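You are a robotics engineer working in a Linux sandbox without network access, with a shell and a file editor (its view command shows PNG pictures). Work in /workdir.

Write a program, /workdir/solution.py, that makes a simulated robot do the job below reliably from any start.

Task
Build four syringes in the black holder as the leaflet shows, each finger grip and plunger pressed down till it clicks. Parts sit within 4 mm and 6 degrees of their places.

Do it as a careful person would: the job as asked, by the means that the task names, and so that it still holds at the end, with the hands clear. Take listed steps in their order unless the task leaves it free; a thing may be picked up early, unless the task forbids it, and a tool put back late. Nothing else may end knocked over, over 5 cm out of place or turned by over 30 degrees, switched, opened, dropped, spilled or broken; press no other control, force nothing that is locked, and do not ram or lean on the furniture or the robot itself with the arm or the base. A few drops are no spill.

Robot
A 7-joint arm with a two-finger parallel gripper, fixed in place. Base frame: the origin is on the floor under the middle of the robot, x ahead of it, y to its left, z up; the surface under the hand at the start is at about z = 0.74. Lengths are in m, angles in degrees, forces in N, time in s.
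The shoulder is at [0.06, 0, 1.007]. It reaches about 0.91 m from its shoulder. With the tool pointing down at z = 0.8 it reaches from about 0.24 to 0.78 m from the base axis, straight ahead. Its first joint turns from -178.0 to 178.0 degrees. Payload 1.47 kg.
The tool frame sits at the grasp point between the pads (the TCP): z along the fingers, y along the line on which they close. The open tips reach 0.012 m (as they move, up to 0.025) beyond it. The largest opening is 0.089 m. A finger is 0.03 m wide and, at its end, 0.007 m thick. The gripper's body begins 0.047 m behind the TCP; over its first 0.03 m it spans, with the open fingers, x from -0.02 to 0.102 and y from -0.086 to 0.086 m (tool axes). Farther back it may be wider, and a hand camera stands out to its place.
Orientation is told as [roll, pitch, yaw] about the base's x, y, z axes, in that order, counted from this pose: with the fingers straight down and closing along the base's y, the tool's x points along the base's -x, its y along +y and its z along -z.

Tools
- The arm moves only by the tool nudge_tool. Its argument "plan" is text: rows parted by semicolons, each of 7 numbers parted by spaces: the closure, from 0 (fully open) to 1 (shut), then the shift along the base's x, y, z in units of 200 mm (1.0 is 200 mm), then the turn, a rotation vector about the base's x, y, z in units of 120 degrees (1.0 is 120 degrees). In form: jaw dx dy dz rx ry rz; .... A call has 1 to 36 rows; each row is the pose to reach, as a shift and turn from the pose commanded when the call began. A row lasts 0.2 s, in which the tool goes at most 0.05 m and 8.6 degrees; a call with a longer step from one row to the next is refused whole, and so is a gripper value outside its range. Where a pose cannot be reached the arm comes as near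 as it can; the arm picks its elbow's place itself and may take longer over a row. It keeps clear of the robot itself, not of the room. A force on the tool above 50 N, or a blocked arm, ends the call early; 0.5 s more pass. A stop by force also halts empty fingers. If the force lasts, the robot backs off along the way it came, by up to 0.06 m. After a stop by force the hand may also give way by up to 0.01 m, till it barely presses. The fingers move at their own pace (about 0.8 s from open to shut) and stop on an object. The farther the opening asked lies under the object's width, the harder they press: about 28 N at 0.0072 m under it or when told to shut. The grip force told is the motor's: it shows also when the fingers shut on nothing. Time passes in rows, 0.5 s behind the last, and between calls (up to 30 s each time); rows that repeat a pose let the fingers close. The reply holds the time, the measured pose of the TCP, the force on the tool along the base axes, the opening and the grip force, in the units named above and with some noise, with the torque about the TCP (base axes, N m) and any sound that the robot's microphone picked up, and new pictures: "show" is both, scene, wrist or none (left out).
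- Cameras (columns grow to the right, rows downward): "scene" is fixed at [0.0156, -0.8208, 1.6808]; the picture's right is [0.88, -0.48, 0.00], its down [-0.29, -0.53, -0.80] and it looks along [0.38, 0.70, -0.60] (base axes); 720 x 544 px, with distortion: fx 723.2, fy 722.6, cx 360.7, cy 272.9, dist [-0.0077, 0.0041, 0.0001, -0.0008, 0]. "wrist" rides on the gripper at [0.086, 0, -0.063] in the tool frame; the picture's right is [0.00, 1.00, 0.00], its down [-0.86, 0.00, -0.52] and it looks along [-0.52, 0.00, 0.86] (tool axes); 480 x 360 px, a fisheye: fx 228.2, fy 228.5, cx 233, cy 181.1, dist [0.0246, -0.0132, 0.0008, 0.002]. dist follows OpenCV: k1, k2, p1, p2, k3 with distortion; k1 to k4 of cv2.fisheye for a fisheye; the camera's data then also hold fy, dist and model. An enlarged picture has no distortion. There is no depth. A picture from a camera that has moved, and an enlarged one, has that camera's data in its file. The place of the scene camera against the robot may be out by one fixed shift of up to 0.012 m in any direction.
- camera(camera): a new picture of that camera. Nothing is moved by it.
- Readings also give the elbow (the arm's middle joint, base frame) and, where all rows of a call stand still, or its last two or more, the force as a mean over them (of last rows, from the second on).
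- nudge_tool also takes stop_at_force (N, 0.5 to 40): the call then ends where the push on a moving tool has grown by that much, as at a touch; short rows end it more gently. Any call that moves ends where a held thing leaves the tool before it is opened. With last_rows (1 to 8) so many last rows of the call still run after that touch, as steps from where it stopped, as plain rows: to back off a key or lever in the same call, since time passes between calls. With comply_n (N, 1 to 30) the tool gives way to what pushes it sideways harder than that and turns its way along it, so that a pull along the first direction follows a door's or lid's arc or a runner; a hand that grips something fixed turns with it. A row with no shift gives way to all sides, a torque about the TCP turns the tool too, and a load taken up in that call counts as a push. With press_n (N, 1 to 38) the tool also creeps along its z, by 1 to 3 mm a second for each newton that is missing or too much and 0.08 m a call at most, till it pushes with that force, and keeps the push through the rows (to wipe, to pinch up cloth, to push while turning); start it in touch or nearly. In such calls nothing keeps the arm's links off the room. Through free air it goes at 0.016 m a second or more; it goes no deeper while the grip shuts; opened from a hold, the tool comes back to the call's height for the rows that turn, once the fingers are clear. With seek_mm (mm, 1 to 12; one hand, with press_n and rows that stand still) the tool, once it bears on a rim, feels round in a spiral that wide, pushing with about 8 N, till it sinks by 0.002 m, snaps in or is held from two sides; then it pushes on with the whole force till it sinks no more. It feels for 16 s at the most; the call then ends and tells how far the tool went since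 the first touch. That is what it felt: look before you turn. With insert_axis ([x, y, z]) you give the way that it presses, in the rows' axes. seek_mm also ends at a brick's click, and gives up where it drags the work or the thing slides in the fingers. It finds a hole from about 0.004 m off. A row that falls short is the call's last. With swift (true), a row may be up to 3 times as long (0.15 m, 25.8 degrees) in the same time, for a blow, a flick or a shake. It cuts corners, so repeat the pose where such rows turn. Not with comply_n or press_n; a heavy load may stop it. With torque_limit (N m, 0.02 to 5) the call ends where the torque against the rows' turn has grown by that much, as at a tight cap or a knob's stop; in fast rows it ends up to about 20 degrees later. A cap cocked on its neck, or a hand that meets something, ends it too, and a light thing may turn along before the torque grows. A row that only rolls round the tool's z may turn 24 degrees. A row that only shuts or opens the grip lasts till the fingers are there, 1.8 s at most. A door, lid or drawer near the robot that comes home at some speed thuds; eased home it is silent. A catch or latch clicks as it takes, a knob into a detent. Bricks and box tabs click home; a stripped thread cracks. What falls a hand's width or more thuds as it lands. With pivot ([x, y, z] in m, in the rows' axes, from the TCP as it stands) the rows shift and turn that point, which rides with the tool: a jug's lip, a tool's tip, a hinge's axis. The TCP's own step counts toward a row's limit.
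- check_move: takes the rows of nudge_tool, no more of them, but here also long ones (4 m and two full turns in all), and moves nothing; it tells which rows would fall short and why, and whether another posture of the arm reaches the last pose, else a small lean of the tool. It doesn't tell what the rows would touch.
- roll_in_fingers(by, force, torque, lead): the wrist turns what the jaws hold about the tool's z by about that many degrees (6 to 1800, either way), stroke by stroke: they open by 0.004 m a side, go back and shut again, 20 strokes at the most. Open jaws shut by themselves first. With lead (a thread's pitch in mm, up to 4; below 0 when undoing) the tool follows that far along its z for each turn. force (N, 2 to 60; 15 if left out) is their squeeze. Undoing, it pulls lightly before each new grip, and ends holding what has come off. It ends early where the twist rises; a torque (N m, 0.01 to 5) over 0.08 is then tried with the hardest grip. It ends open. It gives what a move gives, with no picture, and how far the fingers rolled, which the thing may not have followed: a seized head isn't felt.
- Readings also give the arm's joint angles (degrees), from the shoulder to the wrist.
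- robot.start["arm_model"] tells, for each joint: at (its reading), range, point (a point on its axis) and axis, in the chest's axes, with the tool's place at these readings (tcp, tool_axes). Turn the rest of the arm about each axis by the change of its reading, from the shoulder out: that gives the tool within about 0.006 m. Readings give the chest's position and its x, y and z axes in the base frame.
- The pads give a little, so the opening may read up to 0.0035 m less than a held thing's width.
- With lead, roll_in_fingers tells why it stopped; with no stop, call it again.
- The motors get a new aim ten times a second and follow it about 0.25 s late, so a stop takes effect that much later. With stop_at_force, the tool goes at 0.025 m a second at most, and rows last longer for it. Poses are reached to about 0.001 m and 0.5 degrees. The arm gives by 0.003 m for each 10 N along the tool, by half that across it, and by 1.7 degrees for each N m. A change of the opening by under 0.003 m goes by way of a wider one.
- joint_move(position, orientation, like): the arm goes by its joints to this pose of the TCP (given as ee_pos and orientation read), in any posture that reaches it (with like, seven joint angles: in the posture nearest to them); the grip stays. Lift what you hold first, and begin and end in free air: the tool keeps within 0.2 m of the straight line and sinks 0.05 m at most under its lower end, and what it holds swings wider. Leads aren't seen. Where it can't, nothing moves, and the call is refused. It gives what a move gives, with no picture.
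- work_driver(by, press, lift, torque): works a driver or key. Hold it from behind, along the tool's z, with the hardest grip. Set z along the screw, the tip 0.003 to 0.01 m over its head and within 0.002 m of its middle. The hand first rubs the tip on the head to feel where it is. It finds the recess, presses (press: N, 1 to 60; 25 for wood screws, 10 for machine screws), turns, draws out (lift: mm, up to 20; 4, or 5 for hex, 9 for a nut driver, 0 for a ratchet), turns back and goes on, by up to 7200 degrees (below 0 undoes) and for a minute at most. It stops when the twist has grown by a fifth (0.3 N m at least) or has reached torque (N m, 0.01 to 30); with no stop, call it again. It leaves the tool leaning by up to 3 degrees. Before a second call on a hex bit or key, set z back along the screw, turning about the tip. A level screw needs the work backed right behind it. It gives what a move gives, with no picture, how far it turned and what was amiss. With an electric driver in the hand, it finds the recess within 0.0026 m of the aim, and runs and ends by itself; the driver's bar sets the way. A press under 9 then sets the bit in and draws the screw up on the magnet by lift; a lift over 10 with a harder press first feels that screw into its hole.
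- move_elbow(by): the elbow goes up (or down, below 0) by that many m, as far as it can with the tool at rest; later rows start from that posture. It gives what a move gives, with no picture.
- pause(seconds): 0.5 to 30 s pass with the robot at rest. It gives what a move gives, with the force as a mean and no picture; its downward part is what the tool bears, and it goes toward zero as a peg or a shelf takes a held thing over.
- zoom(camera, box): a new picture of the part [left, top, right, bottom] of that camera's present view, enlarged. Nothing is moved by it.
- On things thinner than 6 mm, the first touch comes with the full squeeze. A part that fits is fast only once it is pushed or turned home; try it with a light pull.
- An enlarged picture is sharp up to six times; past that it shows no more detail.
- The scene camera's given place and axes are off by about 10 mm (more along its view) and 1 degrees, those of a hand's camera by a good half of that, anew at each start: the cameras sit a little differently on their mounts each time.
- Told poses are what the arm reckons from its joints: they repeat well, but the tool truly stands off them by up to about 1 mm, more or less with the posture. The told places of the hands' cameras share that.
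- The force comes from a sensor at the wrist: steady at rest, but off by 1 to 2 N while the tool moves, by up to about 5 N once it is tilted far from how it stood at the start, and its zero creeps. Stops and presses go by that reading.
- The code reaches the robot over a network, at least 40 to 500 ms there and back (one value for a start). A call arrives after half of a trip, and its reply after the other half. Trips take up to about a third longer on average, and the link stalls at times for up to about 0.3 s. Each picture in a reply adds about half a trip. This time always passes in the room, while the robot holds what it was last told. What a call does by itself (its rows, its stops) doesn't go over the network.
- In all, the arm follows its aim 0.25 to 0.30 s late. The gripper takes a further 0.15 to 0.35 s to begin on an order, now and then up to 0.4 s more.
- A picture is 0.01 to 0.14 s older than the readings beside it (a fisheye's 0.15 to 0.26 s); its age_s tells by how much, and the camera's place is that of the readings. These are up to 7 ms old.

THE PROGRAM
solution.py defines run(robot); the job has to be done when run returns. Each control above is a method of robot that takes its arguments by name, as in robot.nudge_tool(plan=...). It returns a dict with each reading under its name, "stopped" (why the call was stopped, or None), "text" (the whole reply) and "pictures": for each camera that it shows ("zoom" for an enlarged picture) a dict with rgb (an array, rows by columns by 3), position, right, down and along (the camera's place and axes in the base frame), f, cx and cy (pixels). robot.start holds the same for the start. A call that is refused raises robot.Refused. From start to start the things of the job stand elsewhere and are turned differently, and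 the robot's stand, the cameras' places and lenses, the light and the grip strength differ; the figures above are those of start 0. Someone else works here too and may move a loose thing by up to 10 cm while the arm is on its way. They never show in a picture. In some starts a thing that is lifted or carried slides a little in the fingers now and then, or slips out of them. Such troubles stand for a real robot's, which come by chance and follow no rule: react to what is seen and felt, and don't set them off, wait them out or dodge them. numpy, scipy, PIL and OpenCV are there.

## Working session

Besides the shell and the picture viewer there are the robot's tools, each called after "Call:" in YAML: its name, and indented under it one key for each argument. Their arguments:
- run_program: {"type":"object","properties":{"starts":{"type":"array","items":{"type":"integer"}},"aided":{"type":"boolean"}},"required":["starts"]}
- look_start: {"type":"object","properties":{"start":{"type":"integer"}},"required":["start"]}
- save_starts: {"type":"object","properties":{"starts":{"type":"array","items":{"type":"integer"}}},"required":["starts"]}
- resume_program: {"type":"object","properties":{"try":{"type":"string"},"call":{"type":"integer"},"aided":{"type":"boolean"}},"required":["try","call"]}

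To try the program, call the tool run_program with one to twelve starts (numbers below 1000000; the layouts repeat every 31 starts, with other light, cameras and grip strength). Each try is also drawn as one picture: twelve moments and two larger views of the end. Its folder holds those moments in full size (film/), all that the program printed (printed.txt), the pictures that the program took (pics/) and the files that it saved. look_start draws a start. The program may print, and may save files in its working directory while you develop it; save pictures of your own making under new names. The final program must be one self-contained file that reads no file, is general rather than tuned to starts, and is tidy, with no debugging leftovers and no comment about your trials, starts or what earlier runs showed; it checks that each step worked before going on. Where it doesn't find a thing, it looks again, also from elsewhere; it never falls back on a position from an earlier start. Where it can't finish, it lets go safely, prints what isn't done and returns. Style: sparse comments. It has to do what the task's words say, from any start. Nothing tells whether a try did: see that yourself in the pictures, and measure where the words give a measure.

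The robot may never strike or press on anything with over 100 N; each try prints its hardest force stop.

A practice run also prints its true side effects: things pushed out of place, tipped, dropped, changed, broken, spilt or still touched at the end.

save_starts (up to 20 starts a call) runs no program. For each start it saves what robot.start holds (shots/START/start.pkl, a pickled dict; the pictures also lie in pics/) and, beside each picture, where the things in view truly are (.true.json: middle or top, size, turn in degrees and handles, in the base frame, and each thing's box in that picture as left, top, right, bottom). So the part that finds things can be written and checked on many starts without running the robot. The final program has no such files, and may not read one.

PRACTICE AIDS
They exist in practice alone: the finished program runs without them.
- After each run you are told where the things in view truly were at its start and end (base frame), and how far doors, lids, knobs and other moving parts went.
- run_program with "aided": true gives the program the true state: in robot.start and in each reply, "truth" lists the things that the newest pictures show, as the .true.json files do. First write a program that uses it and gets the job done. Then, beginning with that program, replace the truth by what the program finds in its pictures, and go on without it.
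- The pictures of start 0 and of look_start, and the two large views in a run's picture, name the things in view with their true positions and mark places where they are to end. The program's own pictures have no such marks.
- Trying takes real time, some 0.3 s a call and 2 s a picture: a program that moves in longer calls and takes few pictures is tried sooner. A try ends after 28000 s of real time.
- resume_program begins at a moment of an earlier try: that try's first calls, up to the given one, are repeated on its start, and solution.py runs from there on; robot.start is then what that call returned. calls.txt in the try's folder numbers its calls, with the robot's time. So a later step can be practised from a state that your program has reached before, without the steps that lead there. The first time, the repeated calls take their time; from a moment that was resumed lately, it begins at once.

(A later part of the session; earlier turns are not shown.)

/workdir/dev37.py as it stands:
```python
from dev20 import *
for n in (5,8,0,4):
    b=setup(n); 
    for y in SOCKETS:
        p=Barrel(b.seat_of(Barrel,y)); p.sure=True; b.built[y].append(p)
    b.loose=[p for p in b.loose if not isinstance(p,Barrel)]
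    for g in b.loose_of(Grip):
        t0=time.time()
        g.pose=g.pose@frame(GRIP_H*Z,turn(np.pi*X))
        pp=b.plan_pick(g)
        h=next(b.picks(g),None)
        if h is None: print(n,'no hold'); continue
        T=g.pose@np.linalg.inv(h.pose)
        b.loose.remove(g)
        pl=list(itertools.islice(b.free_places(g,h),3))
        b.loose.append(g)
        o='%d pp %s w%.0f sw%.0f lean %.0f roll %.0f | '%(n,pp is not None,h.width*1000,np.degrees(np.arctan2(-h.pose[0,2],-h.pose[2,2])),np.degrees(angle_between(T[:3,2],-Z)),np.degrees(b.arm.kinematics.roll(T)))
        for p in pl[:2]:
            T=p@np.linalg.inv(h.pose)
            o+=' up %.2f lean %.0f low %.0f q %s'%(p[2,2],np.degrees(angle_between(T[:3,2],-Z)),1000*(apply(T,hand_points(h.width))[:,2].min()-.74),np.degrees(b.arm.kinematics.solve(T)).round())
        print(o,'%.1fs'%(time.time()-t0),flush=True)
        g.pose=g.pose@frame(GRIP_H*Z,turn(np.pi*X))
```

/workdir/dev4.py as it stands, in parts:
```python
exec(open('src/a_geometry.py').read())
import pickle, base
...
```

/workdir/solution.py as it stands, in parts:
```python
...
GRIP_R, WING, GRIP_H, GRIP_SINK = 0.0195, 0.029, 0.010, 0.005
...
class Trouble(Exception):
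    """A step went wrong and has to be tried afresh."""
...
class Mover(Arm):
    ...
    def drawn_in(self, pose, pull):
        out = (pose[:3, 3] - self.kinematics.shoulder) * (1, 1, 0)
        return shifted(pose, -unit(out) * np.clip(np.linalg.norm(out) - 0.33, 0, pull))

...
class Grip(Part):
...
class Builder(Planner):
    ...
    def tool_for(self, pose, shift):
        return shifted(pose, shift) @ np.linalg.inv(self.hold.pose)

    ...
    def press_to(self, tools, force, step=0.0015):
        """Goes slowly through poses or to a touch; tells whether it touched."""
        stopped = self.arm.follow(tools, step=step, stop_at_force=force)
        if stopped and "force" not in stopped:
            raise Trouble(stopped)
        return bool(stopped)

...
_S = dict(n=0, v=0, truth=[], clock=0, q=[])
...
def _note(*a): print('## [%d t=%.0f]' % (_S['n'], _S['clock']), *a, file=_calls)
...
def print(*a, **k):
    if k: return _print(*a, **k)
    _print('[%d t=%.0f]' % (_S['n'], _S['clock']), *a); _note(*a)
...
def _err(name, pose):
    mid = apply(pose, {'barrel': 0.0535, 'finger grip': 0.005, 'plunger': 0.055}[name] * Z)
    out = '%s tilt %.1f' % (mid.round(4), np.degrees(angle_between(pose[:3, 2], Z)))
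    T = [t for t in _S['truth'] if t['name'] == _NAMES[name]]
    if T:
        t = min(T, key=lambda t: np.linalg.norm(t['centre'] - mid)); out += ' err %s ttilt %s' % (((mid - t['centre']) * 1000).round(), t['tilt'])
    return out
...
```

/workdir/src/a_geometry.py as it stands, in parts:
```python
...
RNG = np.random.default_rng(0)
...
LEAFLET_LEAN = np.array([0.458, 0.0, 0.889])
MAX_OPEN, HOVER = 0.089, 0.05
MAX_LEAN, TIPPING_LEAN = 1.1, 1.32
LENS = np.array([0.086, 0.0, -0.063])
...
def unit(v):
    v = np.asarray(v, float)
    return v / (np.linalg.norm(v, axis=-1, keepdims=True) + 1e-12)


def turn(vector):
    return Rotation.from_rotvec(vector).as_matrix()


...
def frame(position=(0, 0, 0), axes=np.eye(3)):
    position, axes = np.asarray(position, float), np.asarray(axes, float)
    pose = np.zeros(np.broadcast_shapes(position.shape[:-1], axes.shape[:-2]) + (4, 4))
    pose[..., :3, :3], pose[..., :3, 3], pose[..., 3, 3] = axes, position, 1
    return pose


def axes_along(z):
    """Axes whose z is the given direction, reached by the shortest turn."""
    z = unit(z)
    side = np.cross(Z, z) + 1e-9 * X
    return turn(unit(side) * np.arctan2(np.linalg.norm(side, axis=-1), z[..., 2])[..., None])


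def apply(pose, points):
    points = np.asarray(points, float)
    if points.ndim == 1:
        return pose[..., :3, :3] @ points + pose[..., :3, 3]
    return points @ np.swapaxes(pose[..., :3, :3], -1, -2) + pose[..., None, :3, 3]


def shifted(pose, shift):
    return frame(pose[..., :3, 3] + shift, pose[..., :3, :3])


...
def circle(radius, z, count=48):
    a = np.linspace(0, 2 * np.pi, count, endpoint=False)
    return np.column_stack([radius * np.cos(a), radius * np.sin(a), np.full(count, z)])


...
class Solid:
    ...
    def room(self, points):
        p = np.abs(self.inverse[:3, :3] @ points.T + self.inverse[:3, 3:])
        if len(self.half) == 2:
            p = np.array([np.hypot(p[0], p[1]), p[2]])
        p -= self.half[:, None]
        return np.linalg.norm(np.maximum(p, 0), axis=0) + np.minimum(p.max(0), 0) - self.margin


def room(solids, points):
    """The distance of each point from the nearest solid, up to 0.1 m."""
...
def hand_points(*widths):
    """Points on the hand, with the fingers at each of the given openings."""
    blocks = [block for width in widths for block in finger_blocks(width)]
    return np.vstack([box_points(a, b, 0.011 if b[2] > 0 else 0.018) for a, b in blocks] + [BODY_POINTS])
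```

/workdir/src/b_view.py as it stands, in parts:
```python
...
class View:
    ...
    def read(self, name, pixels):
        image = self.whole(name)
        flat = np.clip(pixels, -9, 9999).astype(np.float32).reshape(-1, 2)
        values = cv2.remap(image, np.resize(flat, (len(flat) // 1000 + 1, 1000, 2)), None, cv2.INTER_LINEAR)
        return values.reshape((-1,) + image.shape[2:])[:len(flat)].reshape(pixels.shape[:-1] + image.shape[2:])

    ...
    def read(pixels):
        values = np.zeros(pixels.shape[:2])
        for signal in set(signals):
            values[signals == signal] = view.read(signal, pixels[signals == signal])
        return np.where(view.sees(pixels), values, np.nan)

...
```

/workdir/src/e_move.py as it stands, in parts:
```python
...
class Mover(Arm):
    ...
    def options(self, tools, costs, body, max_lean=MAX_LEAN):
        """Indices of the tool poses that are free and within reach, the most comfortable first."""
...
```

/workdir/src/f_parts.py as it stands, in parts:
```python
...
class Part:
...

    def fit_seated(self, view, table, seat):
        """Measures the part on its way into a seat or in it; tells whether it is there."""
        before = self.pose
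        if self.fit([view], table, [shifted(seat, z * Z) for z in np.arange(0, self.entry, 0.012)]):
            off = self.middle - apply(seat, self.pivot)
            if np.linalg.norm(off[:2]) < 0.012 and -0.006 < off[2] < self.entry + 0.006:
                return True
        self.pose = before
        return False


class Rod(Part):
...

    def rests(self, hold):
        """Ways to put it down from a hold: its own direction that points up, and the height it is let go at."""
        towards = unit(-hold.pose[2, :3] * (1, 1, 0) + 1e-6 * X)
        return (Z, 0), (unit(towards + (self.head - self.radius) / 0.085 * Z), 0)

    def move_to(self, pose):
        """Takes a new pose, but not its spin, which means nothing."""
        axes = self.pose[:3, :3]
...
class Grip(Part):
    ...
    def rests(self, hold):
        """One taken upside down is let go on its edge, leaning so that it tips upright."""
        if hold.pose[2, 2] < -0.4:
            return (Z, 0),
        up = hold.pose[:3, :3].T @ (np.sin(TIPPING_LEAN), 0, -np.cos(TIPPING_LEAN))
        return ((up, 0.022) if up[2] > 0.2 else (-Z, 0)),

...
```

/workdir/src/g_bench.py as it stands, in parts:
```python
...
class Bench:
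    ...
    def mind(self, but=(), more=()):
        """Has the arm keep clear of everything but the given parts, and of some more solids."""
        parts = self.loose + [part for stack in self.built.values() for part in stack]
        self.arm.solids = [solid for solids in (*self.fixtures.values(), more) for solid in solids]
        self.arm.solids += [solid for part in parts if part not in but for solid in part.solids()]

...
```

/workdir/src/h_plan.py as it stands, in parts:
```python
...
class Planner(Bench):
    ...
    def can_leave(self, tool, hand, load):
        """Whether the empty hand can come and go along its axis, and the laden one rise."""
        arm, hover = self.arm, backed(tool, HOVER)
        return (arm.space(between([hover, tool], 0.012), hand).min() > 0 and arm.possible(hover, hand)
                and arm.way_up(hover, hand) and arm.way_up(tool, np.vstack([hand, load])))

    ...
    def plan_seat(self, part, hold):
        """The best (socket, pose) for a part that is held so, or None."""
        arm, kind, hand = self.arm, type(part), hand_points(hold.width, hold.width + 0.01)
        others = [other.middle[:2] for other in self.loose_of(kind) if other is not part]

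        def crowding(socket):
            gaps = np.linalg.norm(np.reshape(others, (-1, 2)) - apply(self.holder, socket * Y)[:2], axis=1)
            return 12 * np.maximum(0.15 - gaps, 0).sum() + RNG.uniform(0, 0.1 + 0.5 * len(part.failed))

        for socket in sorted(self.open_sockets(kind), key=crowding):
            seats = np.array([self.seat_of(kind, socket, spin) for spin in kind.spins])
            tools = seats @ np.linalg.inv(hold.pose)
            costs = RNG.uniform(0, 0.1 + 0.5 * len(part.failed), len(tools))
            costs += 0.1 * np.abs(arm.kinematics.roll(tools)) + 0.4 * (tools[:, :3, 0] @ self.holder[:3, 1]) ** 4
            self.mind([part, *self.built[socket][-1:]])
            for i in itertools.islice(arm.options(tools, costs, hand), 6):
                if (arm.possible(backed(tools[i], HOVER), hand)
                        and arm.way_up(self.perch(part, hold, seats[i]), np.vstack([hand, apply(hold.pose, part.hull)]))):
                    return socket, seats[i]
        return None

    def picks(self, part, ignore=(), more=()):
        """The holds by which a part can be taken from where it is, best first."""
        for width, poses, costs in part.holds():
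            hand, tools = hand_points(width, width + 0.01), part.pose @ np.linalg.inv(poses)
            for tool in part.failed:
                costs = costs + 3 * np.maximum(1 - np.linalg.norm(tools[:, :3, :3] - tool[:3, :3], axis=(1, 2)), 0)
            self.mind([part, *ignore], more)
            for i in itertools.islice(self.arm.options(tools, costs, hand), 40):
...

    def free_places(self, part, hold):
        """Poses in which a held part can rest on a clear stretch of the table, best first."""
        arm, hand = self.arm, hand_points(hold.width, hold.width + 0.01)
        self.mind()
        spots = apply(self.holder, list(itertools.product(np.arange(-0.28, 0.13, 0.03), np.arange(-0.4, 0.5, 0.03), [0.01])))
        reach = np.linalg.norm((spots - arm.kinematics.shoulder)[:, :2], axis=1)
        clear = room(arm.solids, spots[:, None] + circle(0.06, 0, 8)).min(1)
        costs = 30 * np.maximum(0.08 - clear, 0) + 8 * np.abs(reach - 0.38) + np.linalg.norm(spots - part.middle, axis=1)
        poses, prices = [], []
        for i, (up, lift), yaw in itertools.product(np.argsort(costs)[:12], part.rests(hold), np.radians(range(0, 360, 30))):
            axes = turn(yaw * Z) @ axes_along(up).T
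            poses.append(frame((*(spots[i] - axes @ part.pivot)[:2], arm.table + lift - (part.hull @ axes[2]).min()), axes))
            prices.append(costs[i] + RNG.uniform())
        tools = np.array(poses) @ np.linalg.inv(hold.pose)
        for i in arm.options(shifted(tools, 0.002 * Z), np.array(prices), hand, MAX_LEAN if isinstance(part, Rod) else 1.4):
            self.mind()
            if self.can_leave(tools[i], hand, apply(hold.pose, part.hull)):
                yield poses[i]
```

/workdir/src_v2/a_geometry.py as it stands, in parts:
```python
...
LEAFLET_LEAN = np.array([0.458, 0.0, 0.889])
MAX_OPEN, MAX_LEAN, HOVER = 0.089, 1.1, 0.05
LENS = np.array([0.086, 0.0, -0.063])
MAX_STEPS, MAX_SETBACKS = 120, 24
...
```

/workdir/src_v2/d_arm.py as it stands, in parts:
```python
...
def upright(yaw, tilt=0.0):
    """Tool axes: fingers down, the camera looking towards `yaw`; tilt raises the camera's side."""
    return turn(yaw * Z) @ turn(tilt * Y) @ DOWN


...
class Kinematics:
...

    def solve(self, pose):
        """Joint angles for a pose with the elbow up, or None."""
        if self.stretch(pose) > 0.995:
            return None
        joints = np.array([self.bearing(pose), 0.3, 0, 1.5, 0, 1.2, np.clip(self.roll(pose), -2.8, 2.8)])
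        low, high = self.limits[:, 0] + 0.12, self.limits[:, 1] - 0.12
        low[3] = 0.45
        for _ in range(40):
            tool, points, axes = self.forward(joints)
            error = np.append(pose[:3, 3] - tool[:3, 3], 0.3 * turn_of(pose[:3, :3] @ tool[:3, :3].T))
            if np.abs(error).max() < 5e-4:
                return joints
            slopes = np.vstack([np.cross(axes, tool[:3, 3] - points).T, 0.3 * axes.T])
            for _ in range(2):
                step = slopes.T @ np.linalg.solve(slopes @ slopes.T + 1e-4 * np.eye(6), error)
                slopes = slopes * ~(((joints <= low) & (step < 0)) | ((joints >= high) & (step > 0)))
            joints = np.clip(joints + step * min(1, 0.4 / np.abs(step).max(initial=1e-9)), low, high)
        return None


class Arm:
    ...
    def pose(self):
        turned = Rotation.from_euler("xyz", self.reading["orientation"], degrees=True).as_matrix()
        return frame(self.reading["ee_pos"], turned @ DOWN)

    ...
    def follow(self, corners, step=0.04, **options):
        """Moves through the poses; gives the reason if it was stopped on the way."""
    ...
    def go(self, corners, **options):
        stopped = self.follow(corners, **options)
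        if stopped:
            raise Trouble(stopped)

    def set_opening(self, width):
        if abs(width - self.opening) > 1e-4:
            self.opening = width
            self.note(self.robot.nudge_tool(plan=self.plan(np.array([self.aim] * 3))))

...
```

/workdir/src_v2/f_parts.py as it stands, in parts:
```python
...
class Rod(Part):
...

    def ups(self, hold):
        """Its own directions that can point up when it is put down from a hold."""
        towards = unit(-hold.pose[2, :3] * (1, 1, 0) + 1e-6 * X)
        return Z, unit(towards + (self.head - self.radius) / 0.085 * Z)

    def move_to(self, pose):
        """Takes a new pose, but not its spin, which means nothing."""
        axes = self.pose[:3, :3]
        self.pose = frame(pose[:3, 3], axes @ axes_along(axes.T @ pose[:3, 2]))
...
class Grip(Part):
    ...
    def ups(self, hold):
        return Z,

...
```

```bash
cd /workdir; python3 - <<'EOF'
def sub(path, old, new, count=1):
    s=open(path).read()
    assert s.count(old)==count, (path, old, s.count(old))
    open(path,'w').write(s.replace(old,new))
f='src/f_parts.py'
sub(f,'''    def rests(self, hold):
        """Ways to put it down from a hold: its own direction that points up, and the height it is let go at."""
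        towards = unit(-hold.pose[2, :3] * (1, 1, 0) + 1e-6 * X)
        return (Z, 0), (unit(towards + (self.head - self.radius) / 0.085 * Z), 0)
''','''    def ups(self, hold):
        """Its own directions that can point up when it is put down from a hold."""
        towards = unit(-hold.pose[2, :3] * (1, 1, 0) + 1e-6 * X)
        return Z, unit(towards + (self.head - self.radius) / 0.085 * Z)
''')
sub(f,'''    def rests(self, hold):
        """One taken upside down is let go on its edge, leaning so that it tips upright."""
        if hold.pose[2, 2] < -0.4:
            return (Z, 0),
        up = hold.pose[:3, :3].T @ (np.sin(TIPPING_LEAN), 0, -np.cos(TIPPING_LEAN))
        return ((up, 0.022) if up[2] > 0.2 else (-Z, 0)),
''','''    def ups(self, hold):
        if self.tips(hold):
            return hold.pose[:3, :3].T @ TIPPING_UP,
        return -np.sign(hold.pose[2, 2]) * Z,

    def tips(self, hold):
        return hold.pose[2, 2] > -0.4 and hold.pose[:3, 2] @ TIPPING_UP > 0.2
''')
sub(f,'''    def fit_seated(self, view, table, seat):
        """Measures the part on its way''','''    def tips(self, hold):
        """Whether it has to be let go on its edge, leaning so that it tips upright."""
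        return False

    def fit_seated(self, view, table, seat):
        """Measures the part on its way''')
sub('src/a_geometry.py','MAX_OPEN, HOVER = 0.089, 0.05\nMAX_LEAN, TIPPING_LEAN = 1.1, 1.32','MAX_OPEN, MAX_LEAN, HOVER = 0.089, 1.1, 0.05\nTIPPING_UP = np.array([0.969, 0.0, -0.247])')
f='src/h_plan.py'
s=open(f).read()
s=s[:s.index('    def free_places')]+'''    def free_places(self, part, hold):
        """Poses in which a held part can be let go on a clear stretch of the table, best first."""
        arm, hand = self.arm, hand_points(hold.width, hold.width + 0.01)
        distance, fall, lean = (0.52, 0.035, 1.4) if part.tips(hold) else (0.38, 0, MAX_LEAN)
        self.mind()
        spots = apply(self.holder, list(itertools.product(np.arange(-0.28, 0.13, 0.03), np.arange(-0.4, 0.5, 0.03), [0.01])))
        reach = np.linalg.norm((spots - arm.kinematics.shoulder)[:, :2], axis=1)
        clear = room(arm.solids, spots[:, None] + circle(0.06, 0, 8)).min(1)
        costs = 30 * np.maximum(0.08 - clear, 0) + 8 * np.abs(reach - distance) + np.linalg.norm(spots - part.middle, axis=1)
        poses, prices = [], []
        for i, up, yaw in itertools.product(np.argsort(costs)[:12], part.ups(hold), np.radians(np.arange(0, 360, 30))):
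            axes = turn(yaw * Z) @ axes_along(up).T
            level = -(part.hull @ axes[2]).min()
            level += np.clip(0.006 - level - (apply(np.linalg.inv(hold.pose), hand) @ axes[2]).min(), 0, fall)
            poses.append(frame((*(spots[i] - axes @ part.pivot)[:2], arm.table + level), axes))
            prices.append(costs[i] + RNG.uniform())
        tools = np.array(poses) @ np.linalg.inv(hold.pose)
        for i in arm.options(shifted(tools, 0.002 * Z), np.array(prices), hand, lean):
            self.mind()
            if self.can_leave(tools[i], hand, apply(hold.pose, part.hull)) and arm.kinematics.solve(tools[i], 0.4) is not None:
                yield poses[i]
'''
open(f,'w').write(s)
f='src/d_arm.py'
sub(f,'''    def solve(self, pose):
        """Joint angles for a pose with the elbow up, or None."""''','''    def solve(self, pose, margin=0.12):
        """Joint angles for a pose with the elbow up, or None."""''')
sub(f,'self.limits[:, 0] + 0.12, self.limits[:, 1] - 0.12','self.limits[:, 0] + margin, self.limits[:, 1] - margin')
EOF
sed -i 's/np.degrees(b.arm.kinematics.solve(T)).round())/np.degrees(b.arm.kinematics.solve(T)).round())+" r%.2f"%np.linalg.norm(T[:2,3]-(0.06,0))/' dev37.py; python3 dev37.py
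```

```text
5 pp False w39 sw-146 lean 34 roll -90 |  up 0.34 lean 76 low 6 q [ 96.  56.  -7.  85. -54.  93. 145.] r0.52 up 0.34 lean 76 low 6 q [ 96.  39.  -4. 118. -82.  75. 156.] r0.51 1.1s
5 pp False w39 sw-146 lean 34 roll 114 |  up 0.34 lean 76 low 6 q [  87.   29.    5.  140. -116.   72.  168.] r0.49 up 0.34 lean 76 low 6 q [108.  64. -30. 145.  22. -87.  36.] r0.48 1.5s
5 pp False w58 sw-146 lean 34 roll 115 |  up 0.34 lean 76 low 6 q [ 93.  58.  -8.  83. -54.  92. 143.] r0.54 up 0.34 lean 76 low 6 q [ 99.  40.  -4. 116. -77.  77. 155.] r0.50 1.2s
5 pp False w39 sw-146 lean 34 roll -19 |  up 0.34 lean 76 low 6 q [ -65.   55.    7.   88.   55.   91. -145.] r0.52 up 0.34 lean 76 low 6 q [ -65.   38.    4.  119.   84.   74. -157.] r0.51 1.6s
8 pp False w39 sw-146 lean 34 roll -112 |  up 0.34 lean 76 low 6 q [ 86.  48.  -6. 101. -64.  84. 149.] r0.51 up 0.34 lean 76 low 6 q [  36.   29.   -2.  138.  119.   70. -168.] r0.50 1.3s
8 pp False w39 sw-146 lean 34 roll -116 |  up 0.34 lean 76 low 6 q [ -18.   29.    4.  139. -117.   71.  168.] r0.49 up 0.34 lean 76 low 6 q [ -44.   28.  -13.  142.  136.   72. -168.] r0.51 1.8s
8 pp False w39 sw-146 lean 34 roll -101 |  up 0.34 lean 76 low 6 q [  59.   28.  -14.  143.  132.   74. -168.] r0.50 up 0.34 lean 76 low 6 q [ -52.   29.   -3.  139.  120.   71. -168.] r0.50 1.7s
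8 pp False w39 sw-146 lean 34 roll 117 |  up 0.34 lean 76 low 6 q [ 90.  54.  -8.  89. -56.  90. 145.] r0.52 up 0.34 lean 76 low 6 q [ 88.  38.  -4. 121. -87.  73. 158.] r0.51 1.4s
0 pp False w39 sw-146 lean 34 roll 148 |  up 0.34 lean 76 low 6 q [ -55.   28.   -6.  140.  119.   72. -168.] r0.49 up 0.34 lean 76 low 6 q [ -70.   40.    4.  117.   79.   77. -156.] r0.50 1.2s
0 pp False w39 sw-146 lean 34 roll -95 |  up 0.34 lean 76 low 6 q [ 86.  50.  -7.  98. -62.  85. 148.] r0.52 up 0.34 lean 76 low 6 q [  62.   27.  -16.  144.  136.   74. -168.] r0.50 1.2s
0 pp False w39 sw-146 lean 34 roll -77 |  up 0.34 lean 76 low 6 q [  38.   34.    1.  128.   94.   73. -161.] r0.50 up 0.34 lean 76 low 6 q [  38.   36.    4.  124.   95.   70. -160.] r0.52 1.5s
0 pp False w58 sw-146 lean 34 roll 76 |  up 0.34 lean 76 low 6 q [ -70.   41.    4.  115.   77.   77. -155.] r0.50 up 0.34 lean 76 low 6 q [ -72.   61.    7.   76.   47.  100. -144.] r0.51 1.1s
4 pp False w39 sw-146 lean 34 roll -86 |  up 0.34 lean 76 low 6 q [ -34.   28.  -11.  142.  120.   75. -168.] r0.48 up 0.34 lean 76 low 6 q [  90.   35.   -4.  126. -101.   69.  161.] r0.53 1.7s
4 pp False w39 sw-146 lean 34 roll -119 |  up 0.34 lean 76 low 6 q [  29.   32.   -1.  132.  100.   73. -164.] r0.49 up 0.34 lean 76 low 6 q [  75.   30.    1.  136. -114.   70.  167.] r0.51 1.2s
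4 pp False w39 sw-146 lean 34 roll -91 |  up 0.34 lean 76 low 6 q [  5.  57.  -7.  84. -54.  93. 144.] r0.53 up 0.34 lean 76 low 6 q [ -59.   38.    4.  121.   88.   73. -158.] r0.51 1.4s
4 pp False w39 sw-146 lean 34 roll 103 |  up 0.34 lean 76 low 6 q [ 95.  59. -17. 143.  23. -88.  22.] r0.49 up 0.34 lean 76 low 6 q [101.  42.  -5. 112. -74.  78. 153.] r0.51 1.3s
```

```bash
cd /workdir; python3 - <<'EOF'
def sub(path, old, new, count=1):
    s=open(path).read()
    assert s.count(old)==count, (path, old, s.count(old))
    open(path,'w').write(s.replace(old,new))
f='src/d_arm.py'
sub(f,'''    def solve(self, pose, margin=0.12):''','''    def solve(self, pose):''')
sub(f,'self.limits[:, 0] + margin, self.limits[:, 1] - margin','self.limits[:, 0] + 0.12, self.limits[:, 1] - 0.12')
sub('src/h_plan.py','''            if self.can_leave(tools[i], hand, apply(hold.pose, part.hull)) and arm.kinematics.solve(tools[i], 0.4) is not None:
''','''            if arm.kinematics.easy(tools[i]) and self.can_leave(tools[i], hand, apply(hold.pose, part.hull)):
''')
sub(f,'''        return None


class Arm:''','''        return None

    def easy(self, pose):
        """Whether a pose is reached in the plain posture, with the wrist well off its limits."""
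        joints = self.solve(pose)
        return joints is not None and abs(joints[2]) < 0.5 and joints[5] > 0 and abs(joints[6]) < 2.68


class Arm:''')
EOF
python3 dev37.py | cut -c1-200
cat > devinject.py <<'EOF'


# ---- dev fault injection
import zlib as _zlib
_done = set()
_pick, _push, _init, _orient = Builder.pick, Builder.push_home, Builder.__init__, Grip.orient
def _init2(s, robot):
    _init(s, robot); _S['rng'] = np.random.default_rng(_zlib.crc32(np.asarray(robot.start['pictures']['wrist']['rgb']).tobytes()))
def _pick2(s, part, hold):
    _pick(s, part, hold)
    if 'drop' + part.name not in _done and part.name in _DROP and _S['rng'].uniform() < 0.6:
        _done.add('drop' + part.name); rng = _S['rng']; arm = s.arm
        up = rng.uniform(0.05, 0.15)
        arm.go([shifted(arm.aim, up * Z)], step=0.02)
        arm.go([arm.drawn_in(arm.aim, 0.09 if isinstance(part, Plunger) else 0.01)], step=0.02)
        if isinstance(part, Plunger): arm.follow([arm.aim @ frame(axes=turn(rng.uniform(-0.35, 0.35) * Y))])
        print('INJECT drop', part.name, round(up, 3))
        arm.set_opening(hold.width + 0.012); arm.set_opening(0)
        raise Trouble('injected')
def _orient2(s, views):
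    _orient(s, views)
    _note('  orient %.2f' % s.pose[2, 2])
    if s.pose[2, 2] < 0: print('seen flipped', _err(s.name, s.pose))
    if _FLIP and 'flip' not in _done and s.pose[2, 2] > 0.9 and _S['rng'].uniform() < 0.5:
        _done.add('flip'); print('INJECT taken as flipped'); s.pose = s.pose @ frame(GRIP_H * Z, turn(np.pi * X))
def _push2(s, goal, off):
    part = s.held
    if not isinstance(part, Barrel) and not part.corrections and _SEAT:
        n = sum(k.startswith('seat' + part.name) for k in _done); _done.add('seat%s%d' % (part.name, n))
        if isinstance(part, Grip) and n == 0:
            print('INJECT yaw'); goal = goal @ frame(axes=turn(np.radians(4.8) * Z)); s.arm.go([s.tool_for(goal, off + 0.009 * Z)])
        if isinstance(part, Grip) and n == 1:
            print('INJECT grip left loose'); s.press_to([s.tool_for(goal, off + 0.0055 * Z)], 2); return True
        if isinstance(part, Plunger) and n == 0:
            print('INJECT plunger left high'); s.press_to([s.tool_for(goal, off + (part.entry - 0.012) * Z), s.tool_for(goal, 0.04 * Z)], 5, 0.004); return True
    return _push(s, goal, off)
Builder.pick, Builder.push_home, Builder.__init__, Grip.orient = _pick2, _push2, _init2, _orient2
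EOF
sh mk.sh; cat devinject.py >> solution.py; echo "_DROP, _SEAT, _FLIP = ('plunger',), False, True" >> solution.py
```

```text
5 pp False w39 sw-146 lean 34 roll -90 |  up 0.34 lean 76 low 6 q [ 96.  56.  -7.  85. -54.  93. 145.] r0.52 up 0.34 lean 76 low 6 q [ 96.  52.  -6.  94. -55.  91. 148.] r0.50 1.1s
5 pp False w39 sw-146 lean 34 roll 114 |  up 0.34 lean 76 low 6 q [  33.   49.    6.   99.   61.   86. -149.] r0.51 up 0.34 lean 76 low 6 q [ 96.  58.  -7.  82. -52.  94. 144.] r0.52 1.4s
5 pp False w58 sw-146 lean 34 roll 115 |  up 0.34 lean 76 low 6 q [ 93.  58.  -8.  83. -54.  92. 143.] r0.54 up 0.34 lean 76 low 6 q [ 98.  58.  -7.  82. -51.  96. 145.] r0.51 1.2s
5 pp False w39 sw-146 lean 34 roll -19 |  up 0.34 lean 76 low 6 q [ -65.   55.    7.   88.   55.   91. -145.] r0.52 up 0.34 lean 76 low 6 q [ -67.   60.    8.   79.   53.   94. -142.] r0.54 1.5s
8 pp False w39 sw-146 lean 34 roll -112 |  up 0.34 lean 76 low 6 q [ 86.  48.  -6. 101. -64.  84. 149.] r0.51 up 0.34 lean 76 low 6 q [100.  62.  -8.  75. -51.  97. 141.] r0.54 1.4s
8 pp False w39 sw-146 lean 34 roll -116 |  up 0.34 lean 76 low 6 q [ -68.   46.    5.  104.   63.   85. -151.] r0.49 up 0.34 lean 76 low 6 q [ -67.   48.    6.  101.   65.   83. -149.] r0.52 1.5s
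8 pp False w39 sw-146 lean 34 roll -101 |  up 0.34 lean 76 low 6 q [ 99.  56.  -6.  85. -52.  95. 146.] r0.51 up 0.34 lean 76 low 6 q [ -72.   64.    7.   71.   46.  103. -143.] r0.52 1.8s
8 pp False w39 sw-146 lean 34 roll 117 |  up 0.34 lean 76 low 6 q [ 90.  54.  -8.  89. -56.  90. 145.] r0.52 up 0.34 lean 76 low 6 q [ -74.   43.    7.  110.   75.   76. -152.] r0.52 1.3s
0 pp False w39 sw-146 lean 34 roll 148 |  up 0.34 lean 76 low 6 q [ 98.  59.  -7.  79. -49.  98. 144.] r0.51 up 0.34 lean 76 low 6 q [ -69.   57.    7.   83.   52.   95. -145.] r0.52 1.2s
0 pp False w39 sw-146 lean 34 roll -95 |  up 0.34 lean 76 low 6 q [ 86.  50.  -7.  98. -62.  85. 148.] r0.52 up 0.34 lean 76 low 6 q [ 96.  58.  -7.  82. -52.  94. 144.] r0.52 1.2s
0 pp False w39 sw-146 lean 34 roll -77 |  up 0.34 lean 76 low 6 q [ -74.   44.    7.  109.   73.   77. -152.] r0.52 up 0.34 lean 76 low 6 q [102.  44.  -7. 109. -75.  76. 152.] r0.53 1.4s
0 pp False w58 sw-146 lean 34 roll 76 |  up 0.34 lean 76 low 6 q [ -72.   61.    7.   76.   47.  100. -144.] r0.51 up 0.34 lean 76 low 6 q [ 98.  58.  -7.  82. -51.  96. 145.] r0.51 1.1s
4 pp False w39 sw-146 lean 34 roll -86 |  up 0.34 lean 76 low 6 q [ -61.   44.    6.  108.   72.   79. -152.] r0.52 up 0.34 lean 76 low 6 q [101.  50.  -7.  97. -60.  86. 148.] r0.52 1.6s
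4 pp False w39 sw-146 lean 34 roll -119 |  up 0.34 lean 76 low 6 q [ 86.  43.  -6. 111. -75.  77. 153.] r0.52 up 0.34 lean 76 low 6 q [ 89.  47.  -8. 104. -72.  77. 149.] r0.54 1.2s
4 pp False w39 sw-146 lean 34 roll -91 |  up 0.34 lean 76 low 6 q [  5.  57.  -7.  84. -54.  93. 144.] r0.53 up 0.34 lean 76 low 6 q [ -59.   57.    9.   85.   57.   88. -142.] r0.55 1.3s
4 pp False w39 sw-146 lean 34 roll 103 |  up 0.34 lean 76 low 6 q [101.  42.  -5. 112. -74.  78. 153.] r0.51 up 0.34 lean 76 low 6 q [ -50.   66.    7.   66.   43.  107. -143.] r0.51 1.4s
```

Call:
run_program:
  starts: [62,66,68,69,71,76]
  aided: true

```text
start 62: the program ran to its end; ended at 1156 s after 669 calls; force stops 0; side effects: none; picture: runs/013_start62/film.png
truly, at the start (base frame, m): glass barrel middle [0.515, 0.351, 0.793], turned 159.0 degrees; glass barrel middle [0.588, 0.23, 0.793], turned -63.0 degrees; glass barrel middle [0.689, 0.377, 0.793], turned 24.0 degrees; glass barrel middle [0.454, 0.164, 0.752], turned 38.0 degrees; finger grip middle [0.446, 0.086, 0.745], turned 12.0 degrees; plunger middle [0.613, -0.199, 0.807], turned -58.0 degrees; finger grip middle [0.438, 0.42, 0.745], turned 143.0 degrees; plunger middle [0.64, -0.242, 0.807], turned -38.0 degrees; finger grip middle [0.32, 0.109, 0.745], turned -79.0 degrees; plunger middle [0.666, -0.284, 0.807], turned -18.0 degrees; finger grip middle [0.642, 0.142, 0.745], turned 28.0 degrees; plunger middle [0.692, -0.327, 0.807], turned 2.0 degrees; plunger stand middle [0.653, -0.263, 0.755], turned 32.0 degrees
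truly, at the end (base frame, m): glass barrel middle [0.538, 0.218, 0.802], turned 37.0 degrees; glass barrel middle [0.538, -0.037, 0.801], turned -42.0 degrees; glass barrel middle [0.538, -0.102, 0.802], turned -32.0 degrees; glass barrel middle [0.538, 0.153, 0.801], turned -136.0 degrees; finger grip middle [0.538, -0.037, 0.855], turned 91.0 degrees; plunger middle [0.538, -0.102, 0.83], turned 37.0 degrees; finger grip middle [0.538, 0.153, 0.855], turned 90.0 degrees; plunger middle [0.538, 0.153, 0.83], turned 17.0 degrees; finger grip middle [0.538, 0.218, 0.855], turned 91.0 degrees; plunger middle [0.538, -0.037, 0.83], turned -101.0 degrees; finger grip middle [0.538, -0.102, 0.855], turned -89.0 degrees; plunger middle [0.538, 0.218, 0.83], turned 78.0 degrees; barrel stand middle [0.608, 0.358, 0.767], turned 0.0 degrees; leaflet middle [0.815, 0.11, 0.873], turned -87.0 degrees
[177 t=338] ASIDE barrel
[217 t=415] INJECT taken as flipped
[258 t=487] nudge_tool stopped in row 7: the held thing left the tool; the commanded pose is now the measured one | heard None
[279 t=520] CORRECTED finger grip astray 0.7 mm 0.9 deg
[295 t=548] CORRECTED finger grip astray 1.4 mm 0.4 deg
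[310 t=569] CORRECTED finger grip astray 1.3 mm 0.1 deg
[329 t=605] Setback: a finger grip did not go in.
[354 t=656] REFUSED joint_move it found no way there; nothing moved
[363 t=674] ASIDE finger grip
[392 t=710] looked around for finger grip
[395 t=716] seen flipped [0.2888 0.4538 0.7467] tilt 178.6 err [ 2. -1.  2.] ttilt 180
[415 t=755] ASIDE finger grip
[442 t=782] looked around for finger grip
[445 t=788] seen flipped [0.4416 0.3598 0.7464] tilt 178.5 err [ 2. -0.  1.] ttilt 180
[466 t=832] ASIDE finger grip
[493 t=858] looked around for finger grip
[544 t=947] INJECT drop plunger 0.145
[545 t=949] nudge_tool  | heard thud
[546 t=951] Setback: injected.
[568 t=965] looked around for plunger
[669 t=1156] All four syringes are built.
[669 t=1156] real 1254 cpu 63 pics 201 MB 289

start 66: the program ran to its end; ended at 1272 s after 687 calls; force stops 0; side effects: none; picture: runs/013_start66/film.png
truly, at the start (base frame, m): glass barrel middle [0.548, 0.542, 0.793], turned 70.0 degrees; glass barrel middle [0.653, 0.367, 0.793], turned 145.0 degrees; glass barrel middle [0.656, 0.613, 0.793], turned 88.0 degrees; glass barrel middle [0.626, 0.113, 0.793], turned -51.0 degrees; finger grip middle [0.423, 0.132, 0.745], turned -89.0 degrees; plunger middle [0.721, -0.084, 0.807], turned -92.0 degrees; finger grip middle [0.481, 0.412, 0.745], turned -32.0 degrees; plunger middle [0.72, -0.134, 0.807], turned -72.0 degrees; finger grip middle [0.362, -0.024, 0.745], turned 87.0 degrees; plunger middle [0.718, -0.184, 0.807], turned -52.0 degrees; finger grip middle [0.636, 0.247, 0.745], turned 68.0 degrees; plunger middle [0.716, -0.234, 0.807], turned -32.0 degrees
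truly, at the end (base frame, m): glass barrel middle [0.538, 0.063, 0.801], turned 56.0 degrees; glass barrel middle [0.538, 0.318, 0.801], turned -66.0 degrees; glass barrel middle [0.538, 0.253, 0.801], turned 178.0 degrees; glass barrel middle [0.538, -0.002, 0.801], turned 25.0 degrees; finger grip middle [0.538, -0.002, 0.855], turned -89.0 degrees; plunger middle [0.538, -0.002, 0.83], turned 178.0 degrees; finger grip middle [0.538, 0.063, 0.855], turned 91.0 degrees; plunger middle [0.538, 0.063, 0.83], turned -146.0 degrees; finger grip middle [0.538, 0.318, 0.855], turned 89.0 degrees; plunger middle [0.538, 0.253, 0.83], turned -7.0 degrees; finger grip middle [0.538, 0.253, 0.855], turned -89.0 degrees; plunger middle [0.538, 0.318, 0.83], turned -43.0 degrees; barrel stand middle [0.608, 0.458, 0.767], turned 0.0 degrees
[191 t=392] INJECT taken as flipped
[218 t=437] Setback: a finger grip did not go in.
[289 t=571] ASIDE finger grip
[317 t=599] looked around for finger grip
[320 t=605] seen flipped [0.3251 0.4556 0.7453] tilt 179.2 err [ 0. -0.  0.] ttilt 180
[340 t=673] ASIDE finger grip
[344 t=678] seen flipped [0.2574 0.3265 0.7463] tilt 178.8
[365 t=720] ASIDE finger grip
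[393 t=747] looked around for finger grip
[396 t=753] seen flipped [0.3403 0.4702 0.7453] tilt 179.5 err [ 0. -1.  0.] ttilt 180
[416 t=819] ASIDE finger grip
[420 t=825] seen flipped [0.2886 0.297  0.7464] tilt 178.5
[440 t=865] ASIDE finger grip
[468 t=892] looked around for finger grip
[518 t=978] INJECT drop plunger 0.102
[519 t=980] nudge_tool  | heard thud
[520 t=982] Setback: injected.
[543 t=1001] looked around for plunger
[630 t=1167] ASIDE plunger
[672 t=1246] CORRECTED finger grip astray 0.5 mm 0.3 deg
[687 t=1272] All four syringes are built.
[687 t=1272] real 1393 cpu 119 pics 206 MB 277

start 68: the program ran to its end; ended at 1180 s after 705 calls; force stops 0; side effects: none; picture: runs/013_start68/film.png
truly, at the start (base frame, m): glass barrel middle [0.579, 0.521, 0.793], turned 91.0 degrees; glass barrel middle [0.454, 0.212, 0.793], turned 85.0 degrees; glass barrel middle [0.633, 0.524, 0.793], turned 6.0 degrees; glass barrel middle [0.561, 0.13, 0.759], turned 109.0 degrees; finger grip middle [0.433, 0.243, 0.745], turned 108.0 degrees; plunger middle [0.65, -0.199, 0.807], turned -62.0 degrees; finger grip middle [0.629, 0.115, 0.745], turned 73.0 degrees; plunger middle [0.673, -0.244, 0.807], turned -42.0 degrees; finger grip middle [0.371, -0.085, 0.745], turned -34.0 degrees; plunger middle [0.697, -0.288, 0.807], turned -22.0 degrees; finger grip middle [0.635, -0.003, 0.745], turned -71.0 degrees; plunger middle [0.721, -0.332, 0.807], turned -2.0 degrees; plunger stand middle [0.685, -0.266, 0.755], turned 28.0 degrees
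truly, at the end (base frame, m): glass barrel middle [0.538, -0.037, 0.802], turned 28.0 degrees; glass barrel middle [0.538, -0.102, 0.801], turned 115.0 degrees; glass barrel middle [0.538, 0.218, 0.801], turned 114.0 degrees; glass barrel middle [0.538, 0.153, 0.801], turned -168.0 degrees; finger grip middle [0.538, 0.218, 0.855], turned 93.0 degrees; plunger middle [0.538, -0.102, 0.83], turned 171.0 degrees; finger grip middle [0.538, 0.153, 0.855], turned 90.0 degrees; plunger middle [0.538, 0.218, 0.83], turned 18.0 degrees; finger grip middle [0.538, -0.037, 0.855], turned -90.0 degrees; plunger middle [0.538, -0.037, 0.83], turned -37.0 degrees; finger grip middle [0.538, -0.102, 0.855], turned 89.0 degrees; plunger middle [0.538, 0.153, 0.83], turned 73.0 degrees; barrel stand middle [0.608, 0.358, 0.767], turned 0.0 degrees; leaflet middle [0.796, 0.099, 0.873], turned -91.0 degrees
[175 t=340] ASIDE barrel
[212 t=411] INJECT taken as flipped
[259 t=490] Setback: a finger grip did not go in.
[279 t=520] Setback: a finger grip is not where it was.
[307 t=545] looked around for finger grip
[351 t=624] ASIDE finger grip
[378 t=650] looked around for finger grip
[381 t=655] seen flipped [0.3724 0.434  0.7458] tilt 179.2 err [-1. -2.  1.] ttilt 180
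[401 t=697] ASIDE finger grip
[429 t=723] looked around for finger grip
[432 t=729] seen flipped [0.4323 0.3351 0.746 ] tilt 178.8 err [-1. -1.  1.] ttilt 180
[453 t=770] ASIDE finger grip
[481 t=796] looked around for finger grip
[532 t=883] INJECT drop plunger 0.079
[533 t=884] nudge_tool  | heard thud
[534 t=886] Setback: injected.
[555 t=901] looked around for plunger
[572 t=932] REFUSED joint_move it found no way there; nothing moved
[645 t=1072] ASIDE plunger
[663 t=1107] REFUSED joint_move it found no way there; nothing moved
[690 t=1157] CORRECTED finger grip astray 0.5 mm 0.6 deg
[705 t=1180] All four syringes are built.
[705 t=1180] real 1256 cpu 64 pics 222 MB 289

start 69: the program ran to its end; ended at 1137 s after 577 calls; force stops 0; side effects: none; picture: runs/013_start69/film.png
truly, at the start (base frame, m): glass barrel middle [0.481, 0.448, 0.793], turned 95.0 degrees; glass barrel middle [0.7, 0.562, 0.793], turned -178.0 degrees; glass barrel middle [0.437, 0.311, 0.793], turned 37.0 degrees; glass barrel middle [0.688, 0.513, 0.793], turned -110.0 degrees; finger grip middle [0.376, 0.277, 0.745], turned 105.0 degrees; plunger middle [0.612, -0.085, 0.807], turned -82.0 degrees; finger grip middle [0.414, -0.047, 0.745], turned 104.0 degrees; plunger middle [0.619, -0.134, 0.807], turned -62.0 degrees; finger grip middle [0.511, -0.119, 0.745], turned -103.0 degrees; plunger middle [0.626, -0.184, 0.807], turned -42.0 degrees; finger grip middle [0.408, 0.136, 0.745], turned -146.0 degrees; plunger middle [0.633, -0.233, 0.807], turned -22.0 degrees; plunger stand middle [0.622, -0.159, 0.755], turned 8.0 degrees
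truly, at the end (base frame, m): glass barrel middle [0.538, 0.318, 0.801], turned 66.0 degrees; glass barrel middle [0.538, 0.063, 0.801], turned 1.0 degrees; glass barrel middle [0.538, -0.002, 0.802], turned 18.0 degrees; glass barrel middle [0.538, 0.253, 0.801], turned -34.0 degrees; finger grip middle [0.538, 0.319, 0.855], turned 90.0 degrees; plunger middle [0.539, -0.003, 0.83], turned 146.0 degrees; finger grip middle [0.538, 0.253, 0.855], turned 93.0 degrees; plunger middle [0.538, 0.063, 0.83], turned 13.0 degrees; finger grip middle [0.539, -0.004, 0.855], turned -90.0 degrees; plunger middle [0.538, 0.318, 0.83], turned -132.0 degrees; finger grip middle [0.538, 0.063, 0.855], turned 90.0 degrees; plunger middle [0.538, 0.253, 0.83], turned -112.0 degrees; barrel stand middle [0.608, 0.458, 0.767], turned 0.0 degrees
[196 t=435] INJECT taken as flipped
[288 t=624] ASIDE finger grip
[315 t=655] looked around for finger grip
[318 t=664] seen flipped [0.2642 0.4621 0.7465] tilt 178.8 err [ 1. -1.  1.] ttilt 180
[338 t=708] ASIDE finger grip
[365 t=740] looked around for finger grip
[373 t=759] Setback: a finger grip is not where it was.
[401 t=789] looked around for finger grip
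[472 t=934] INJECT drop plunger 0.072
[474 t=938] Setback: injected.
[496 t=957] looked around for plunger
[577 t=1137] All four syringes are built.
[577 t=1137] real 1104 cpu 54 pics 186 MB 295

start 71: the program ran to its end; ended at 917 s after 518 calls; force stops 0; side effects: none; picture: runs/013_start71/film.png
truly, at the start (base frame, m): glass barrel middle [0.66, 0.13, 0.793], turned 101.0 degrees; glass barrel middle [0.475, 0.361, 0.793], turned -21.0 degrees; glass barrel middle [0.532, 0.34, 0.793], turned -21.0 degrees; glass barrel middle [0.541, 0.06, 0.759], turned 108.0 degrees; finger grip middle [0.417, 0.212, 0.745], turned -178.0 degrees; plunger middle [0.632, -0.209, 0.807], turned -78.0 degrees; finger grip middle [0.656, 0.172, 0.745], turned 159.0 degrees; plunger middle [0.642, -0.258, 0.807], turned -58.0 degrees; finger grip middle [0.376, 0.129, 0.745], turned 172.0 degrees; plunger middle [0.652, -0.307, 0.807], turned -38.0 degrees; finger grip middle [0.363, -0.168, 0.745], turned -13.0 degrees; plunger middle [0.663, -0.356, 0.807], turned -18.0 degrees; barrel stand middle [0.608, 0.358, 0.767], turned 0.0 degrees
truly, at the end (base frame, m): glass barrel middle [0.538, -0.102, 0.801], turned 10.0 degrees; glass barrel middle [0.538, -0.037, 0.801], turned -3.0 degrees; glass barrel middle [0.538, 0.218, 0.801], turned -157.0 degrees; glass barrel middle [0.538, 0.153, 0.802], turned -170.0 degrees; finger grip middle [0.538, -0.102, 0.855], turned 89.0 degrees; plunger middle [0.538, 0.153, 0.83], turned -178.0 degrees; finger grip middle [0.539, 0.152, 0.855], turned -90.0 degrees; plunger middle [0.538, 0.219, 0.83], turned -149.0 degrees; finger grip middle [0.538, -0.037, 0.855], turned 92.0 degrees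; plunger middle [0.538, -0.037, 0.83], turned -143.0 degrees; finger grip middle [0.538, 0.219, 0.855], turned -90.0 degrees; plunger middle [0.538, -0.102, 0.83], turned 42.0 degrees; barrel stand middle [0.608, 0.358, 0.767], turned 0.0 degrees; leaflet middle [0.812, 0.165, 0.873], turned -90.0 degrees
[174 t=328] ASIDE barrel
[210 t=397] INJECT taken as flipped
[285 t=532] Setback: a finger grip is not where it was.
[315 t=562] looked around for finger grip
[337 t=604] Setback: a finger grip did not go in.
[397 t=714] INJECT drop plunger 0.069
[399 t=718] Setback: injected.
[422 t=734] looked around for plunger
[503 t=892] CORRECTED finger grip astray 1.0 mm 1.3 deg
[518 t=917] All four syringes are built.
[518 t=917] real 985 cpu 55 pics 152 MB 280

start 76: the program ran to its end; ended at 1901 s after 1128 calls; force stops 0; side effects: none; picture: runs/013_start76/film.png
truly, at the start (base frame, m): glass barrel middle [0.694, -0.012, 0.793], turned -161.0 degrees; glass barrel middle [0.821, -0.013, 0.793], turned 138.0 degrees; glass barrel middle [0.585, -0.031, 0.793], turned -145.0 degrees; glass barrel middle [0.616, -0.203, 0.759], turned 43.0 degrees; finger grip middle [0.643, -0.294, 0.745], turned -16.0 degrees; plunger middle [0.511, -0.497, 0.807], turned -112.0 degrees; finger grip middle [0.701, -0.22, 0.745], turned 1.0 degrees; plunger middle [0.493, -0.543, 0.807], turned -92.0 degrees; finger grip middle [0.27, -0.348, 0.745], turned -23.0 degrees; plunger middle [0.474, -0.59, 0.807], turned -72.0 degrees; finger grip middle [0.431, -0.315, 0.745], turned -83.0 degrees; plunger middle [0.455, -0.636, 0.807], turned -52.0 degrees; plunger stand middle [0.483, -0.566, 0.755], turned -22.0 degrees
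truly, at the end (base frame, m): glass barrel middle [0.532, -0.3, 0.801], turned -14.0 degrees; glass barrel middle [0.711, -0.12, 0.802], turned 125.0 degrees; glass barrel middle [0.485, -0.346, 0.801], turned -82.0 degrees; glass barrel middle [0.665, -0.166, 0.801], turned -66.0 degrees; finger grip middle [0.665, -0.166, 0.855], turned 44.0 degrees; plunger middle [0.665, -0.166, 0.83], turned -37.0 degrees; finger grip middle [0.485, -0.346, 0.855], turned 46.0 degrees; plunger middle [0.485, -0.346, 0.83], turned -109.0 degrees; finger grip middle [0.711, -0.12, 0.855], turned 45.0 degrees; plunger middle [0.711, -0.12, 0.83], turned 3.0 degrees; finger grip middle [0.532, -0.3, 0.855], turned 45.0 degrees; plunger middle [0.532, -0.3, 0.83], turned -7.0 degrees
 None
[469 t=842] Setback: stopped in row 6: the held thing left the tool; the commanded pose is now the measured one.
[492 t=865] looked around for finger grip
[495 t=871] seen flipped [ 0.4353 -0.0849  0.7458] tilt 178.6 err [0. 0. 1.] ttilt 180
[511 t=929] nudge_tool stopped in row 1: the held thing left the tool; the commanded pose is now the measured one | heard None
[511 t=929] Setback: stopped in row 1: the held thing left the tool; the commanded pose is now the measured one.
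[532 t=944] looked around for finger grip
[535 t=949] seen flipped [ 0.2024 -0.3605  0.7455] tilt 180.0 err [-1. -1.  0.] ttilt 180
[557 t=999] ASIDE finger grip
[584 t=1023] looked around for finger grip
[587 t=1028] seen flipped [0.6252 0.0282 0.7458] tilt 178.5 err [0. 0. 1.] ttilt 180
[602 t=1067] nudge_tool stopped in row 8: the held thing left the tool; the commanded pose is now the measured one | heard thud
[602 t=1067] Setback: stopped in row 8: the held thing left the tool; the commanded pose is now the measured one.
[624 t=1084] looked around for finger grip
[627 t=1090] seen flipped [ 0.2247 -0.4383  0.7451] tilt 179.7 err [-0. -1.  0.] ttilt 180
[648 t=1134] ASIDE finger grip
[675 t=1158] looked around for finger grip
[678 t=1164] seen flipped [0.5647 0.0061 0.7464] tilt 178.4 err [1. 1. 1.] ttilt 180
[699 t=1238] ASIDE finger grip
[703 t=1243] seen flipped [ 0.223  -0.338   0.7465] tilt 178.8 err [-1. -1.  2.] ttilt 180
[725 t=1292] ASIDE finger grip
[752 t=1318] looked around for finger grip
[768 t=1348] nudge_tool stopped in row 15: the held thing left the tool; the commanded pose is now the measured one | heard None
[768 t=1348] Setback: stopped in row 15: the held thing left the tool; the commanded pose is now the measured one.
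[788 t=1362] looked around for finger grip
[809 t=1399] Setback: a finger grip did not go in.
[841 t=1461] ASIDE finger grip
[867 t=1486] looked around for finger grip
[870 t=1492] seen flipped [ 0.3443 -0.4783  0.7456] tilt 178.6 err [ 0. -1.  1.] ttilt 180
[891 t=1533] ASIDE finger grip
[916 t=1558] looked around for finger grip
[937 t=1595] Setback: a finger grip did not go in.
[945 t=1606] Setback: a finger grip did not go in.
[1025 t=1743] INJECT drop plunger 0.056
[1027 t=1747] Setback: injected.
[1048 t=1765] looked around for plunger
[1077 t=1816] Setback: a plunger is not where it was.
[1087 t=1833] Setback: a plunger is not where it was.
[1128 t=1901] All four syringes are built.
[1128 t=1901] real 2174 cpu 203 pics 382 MB 290
```

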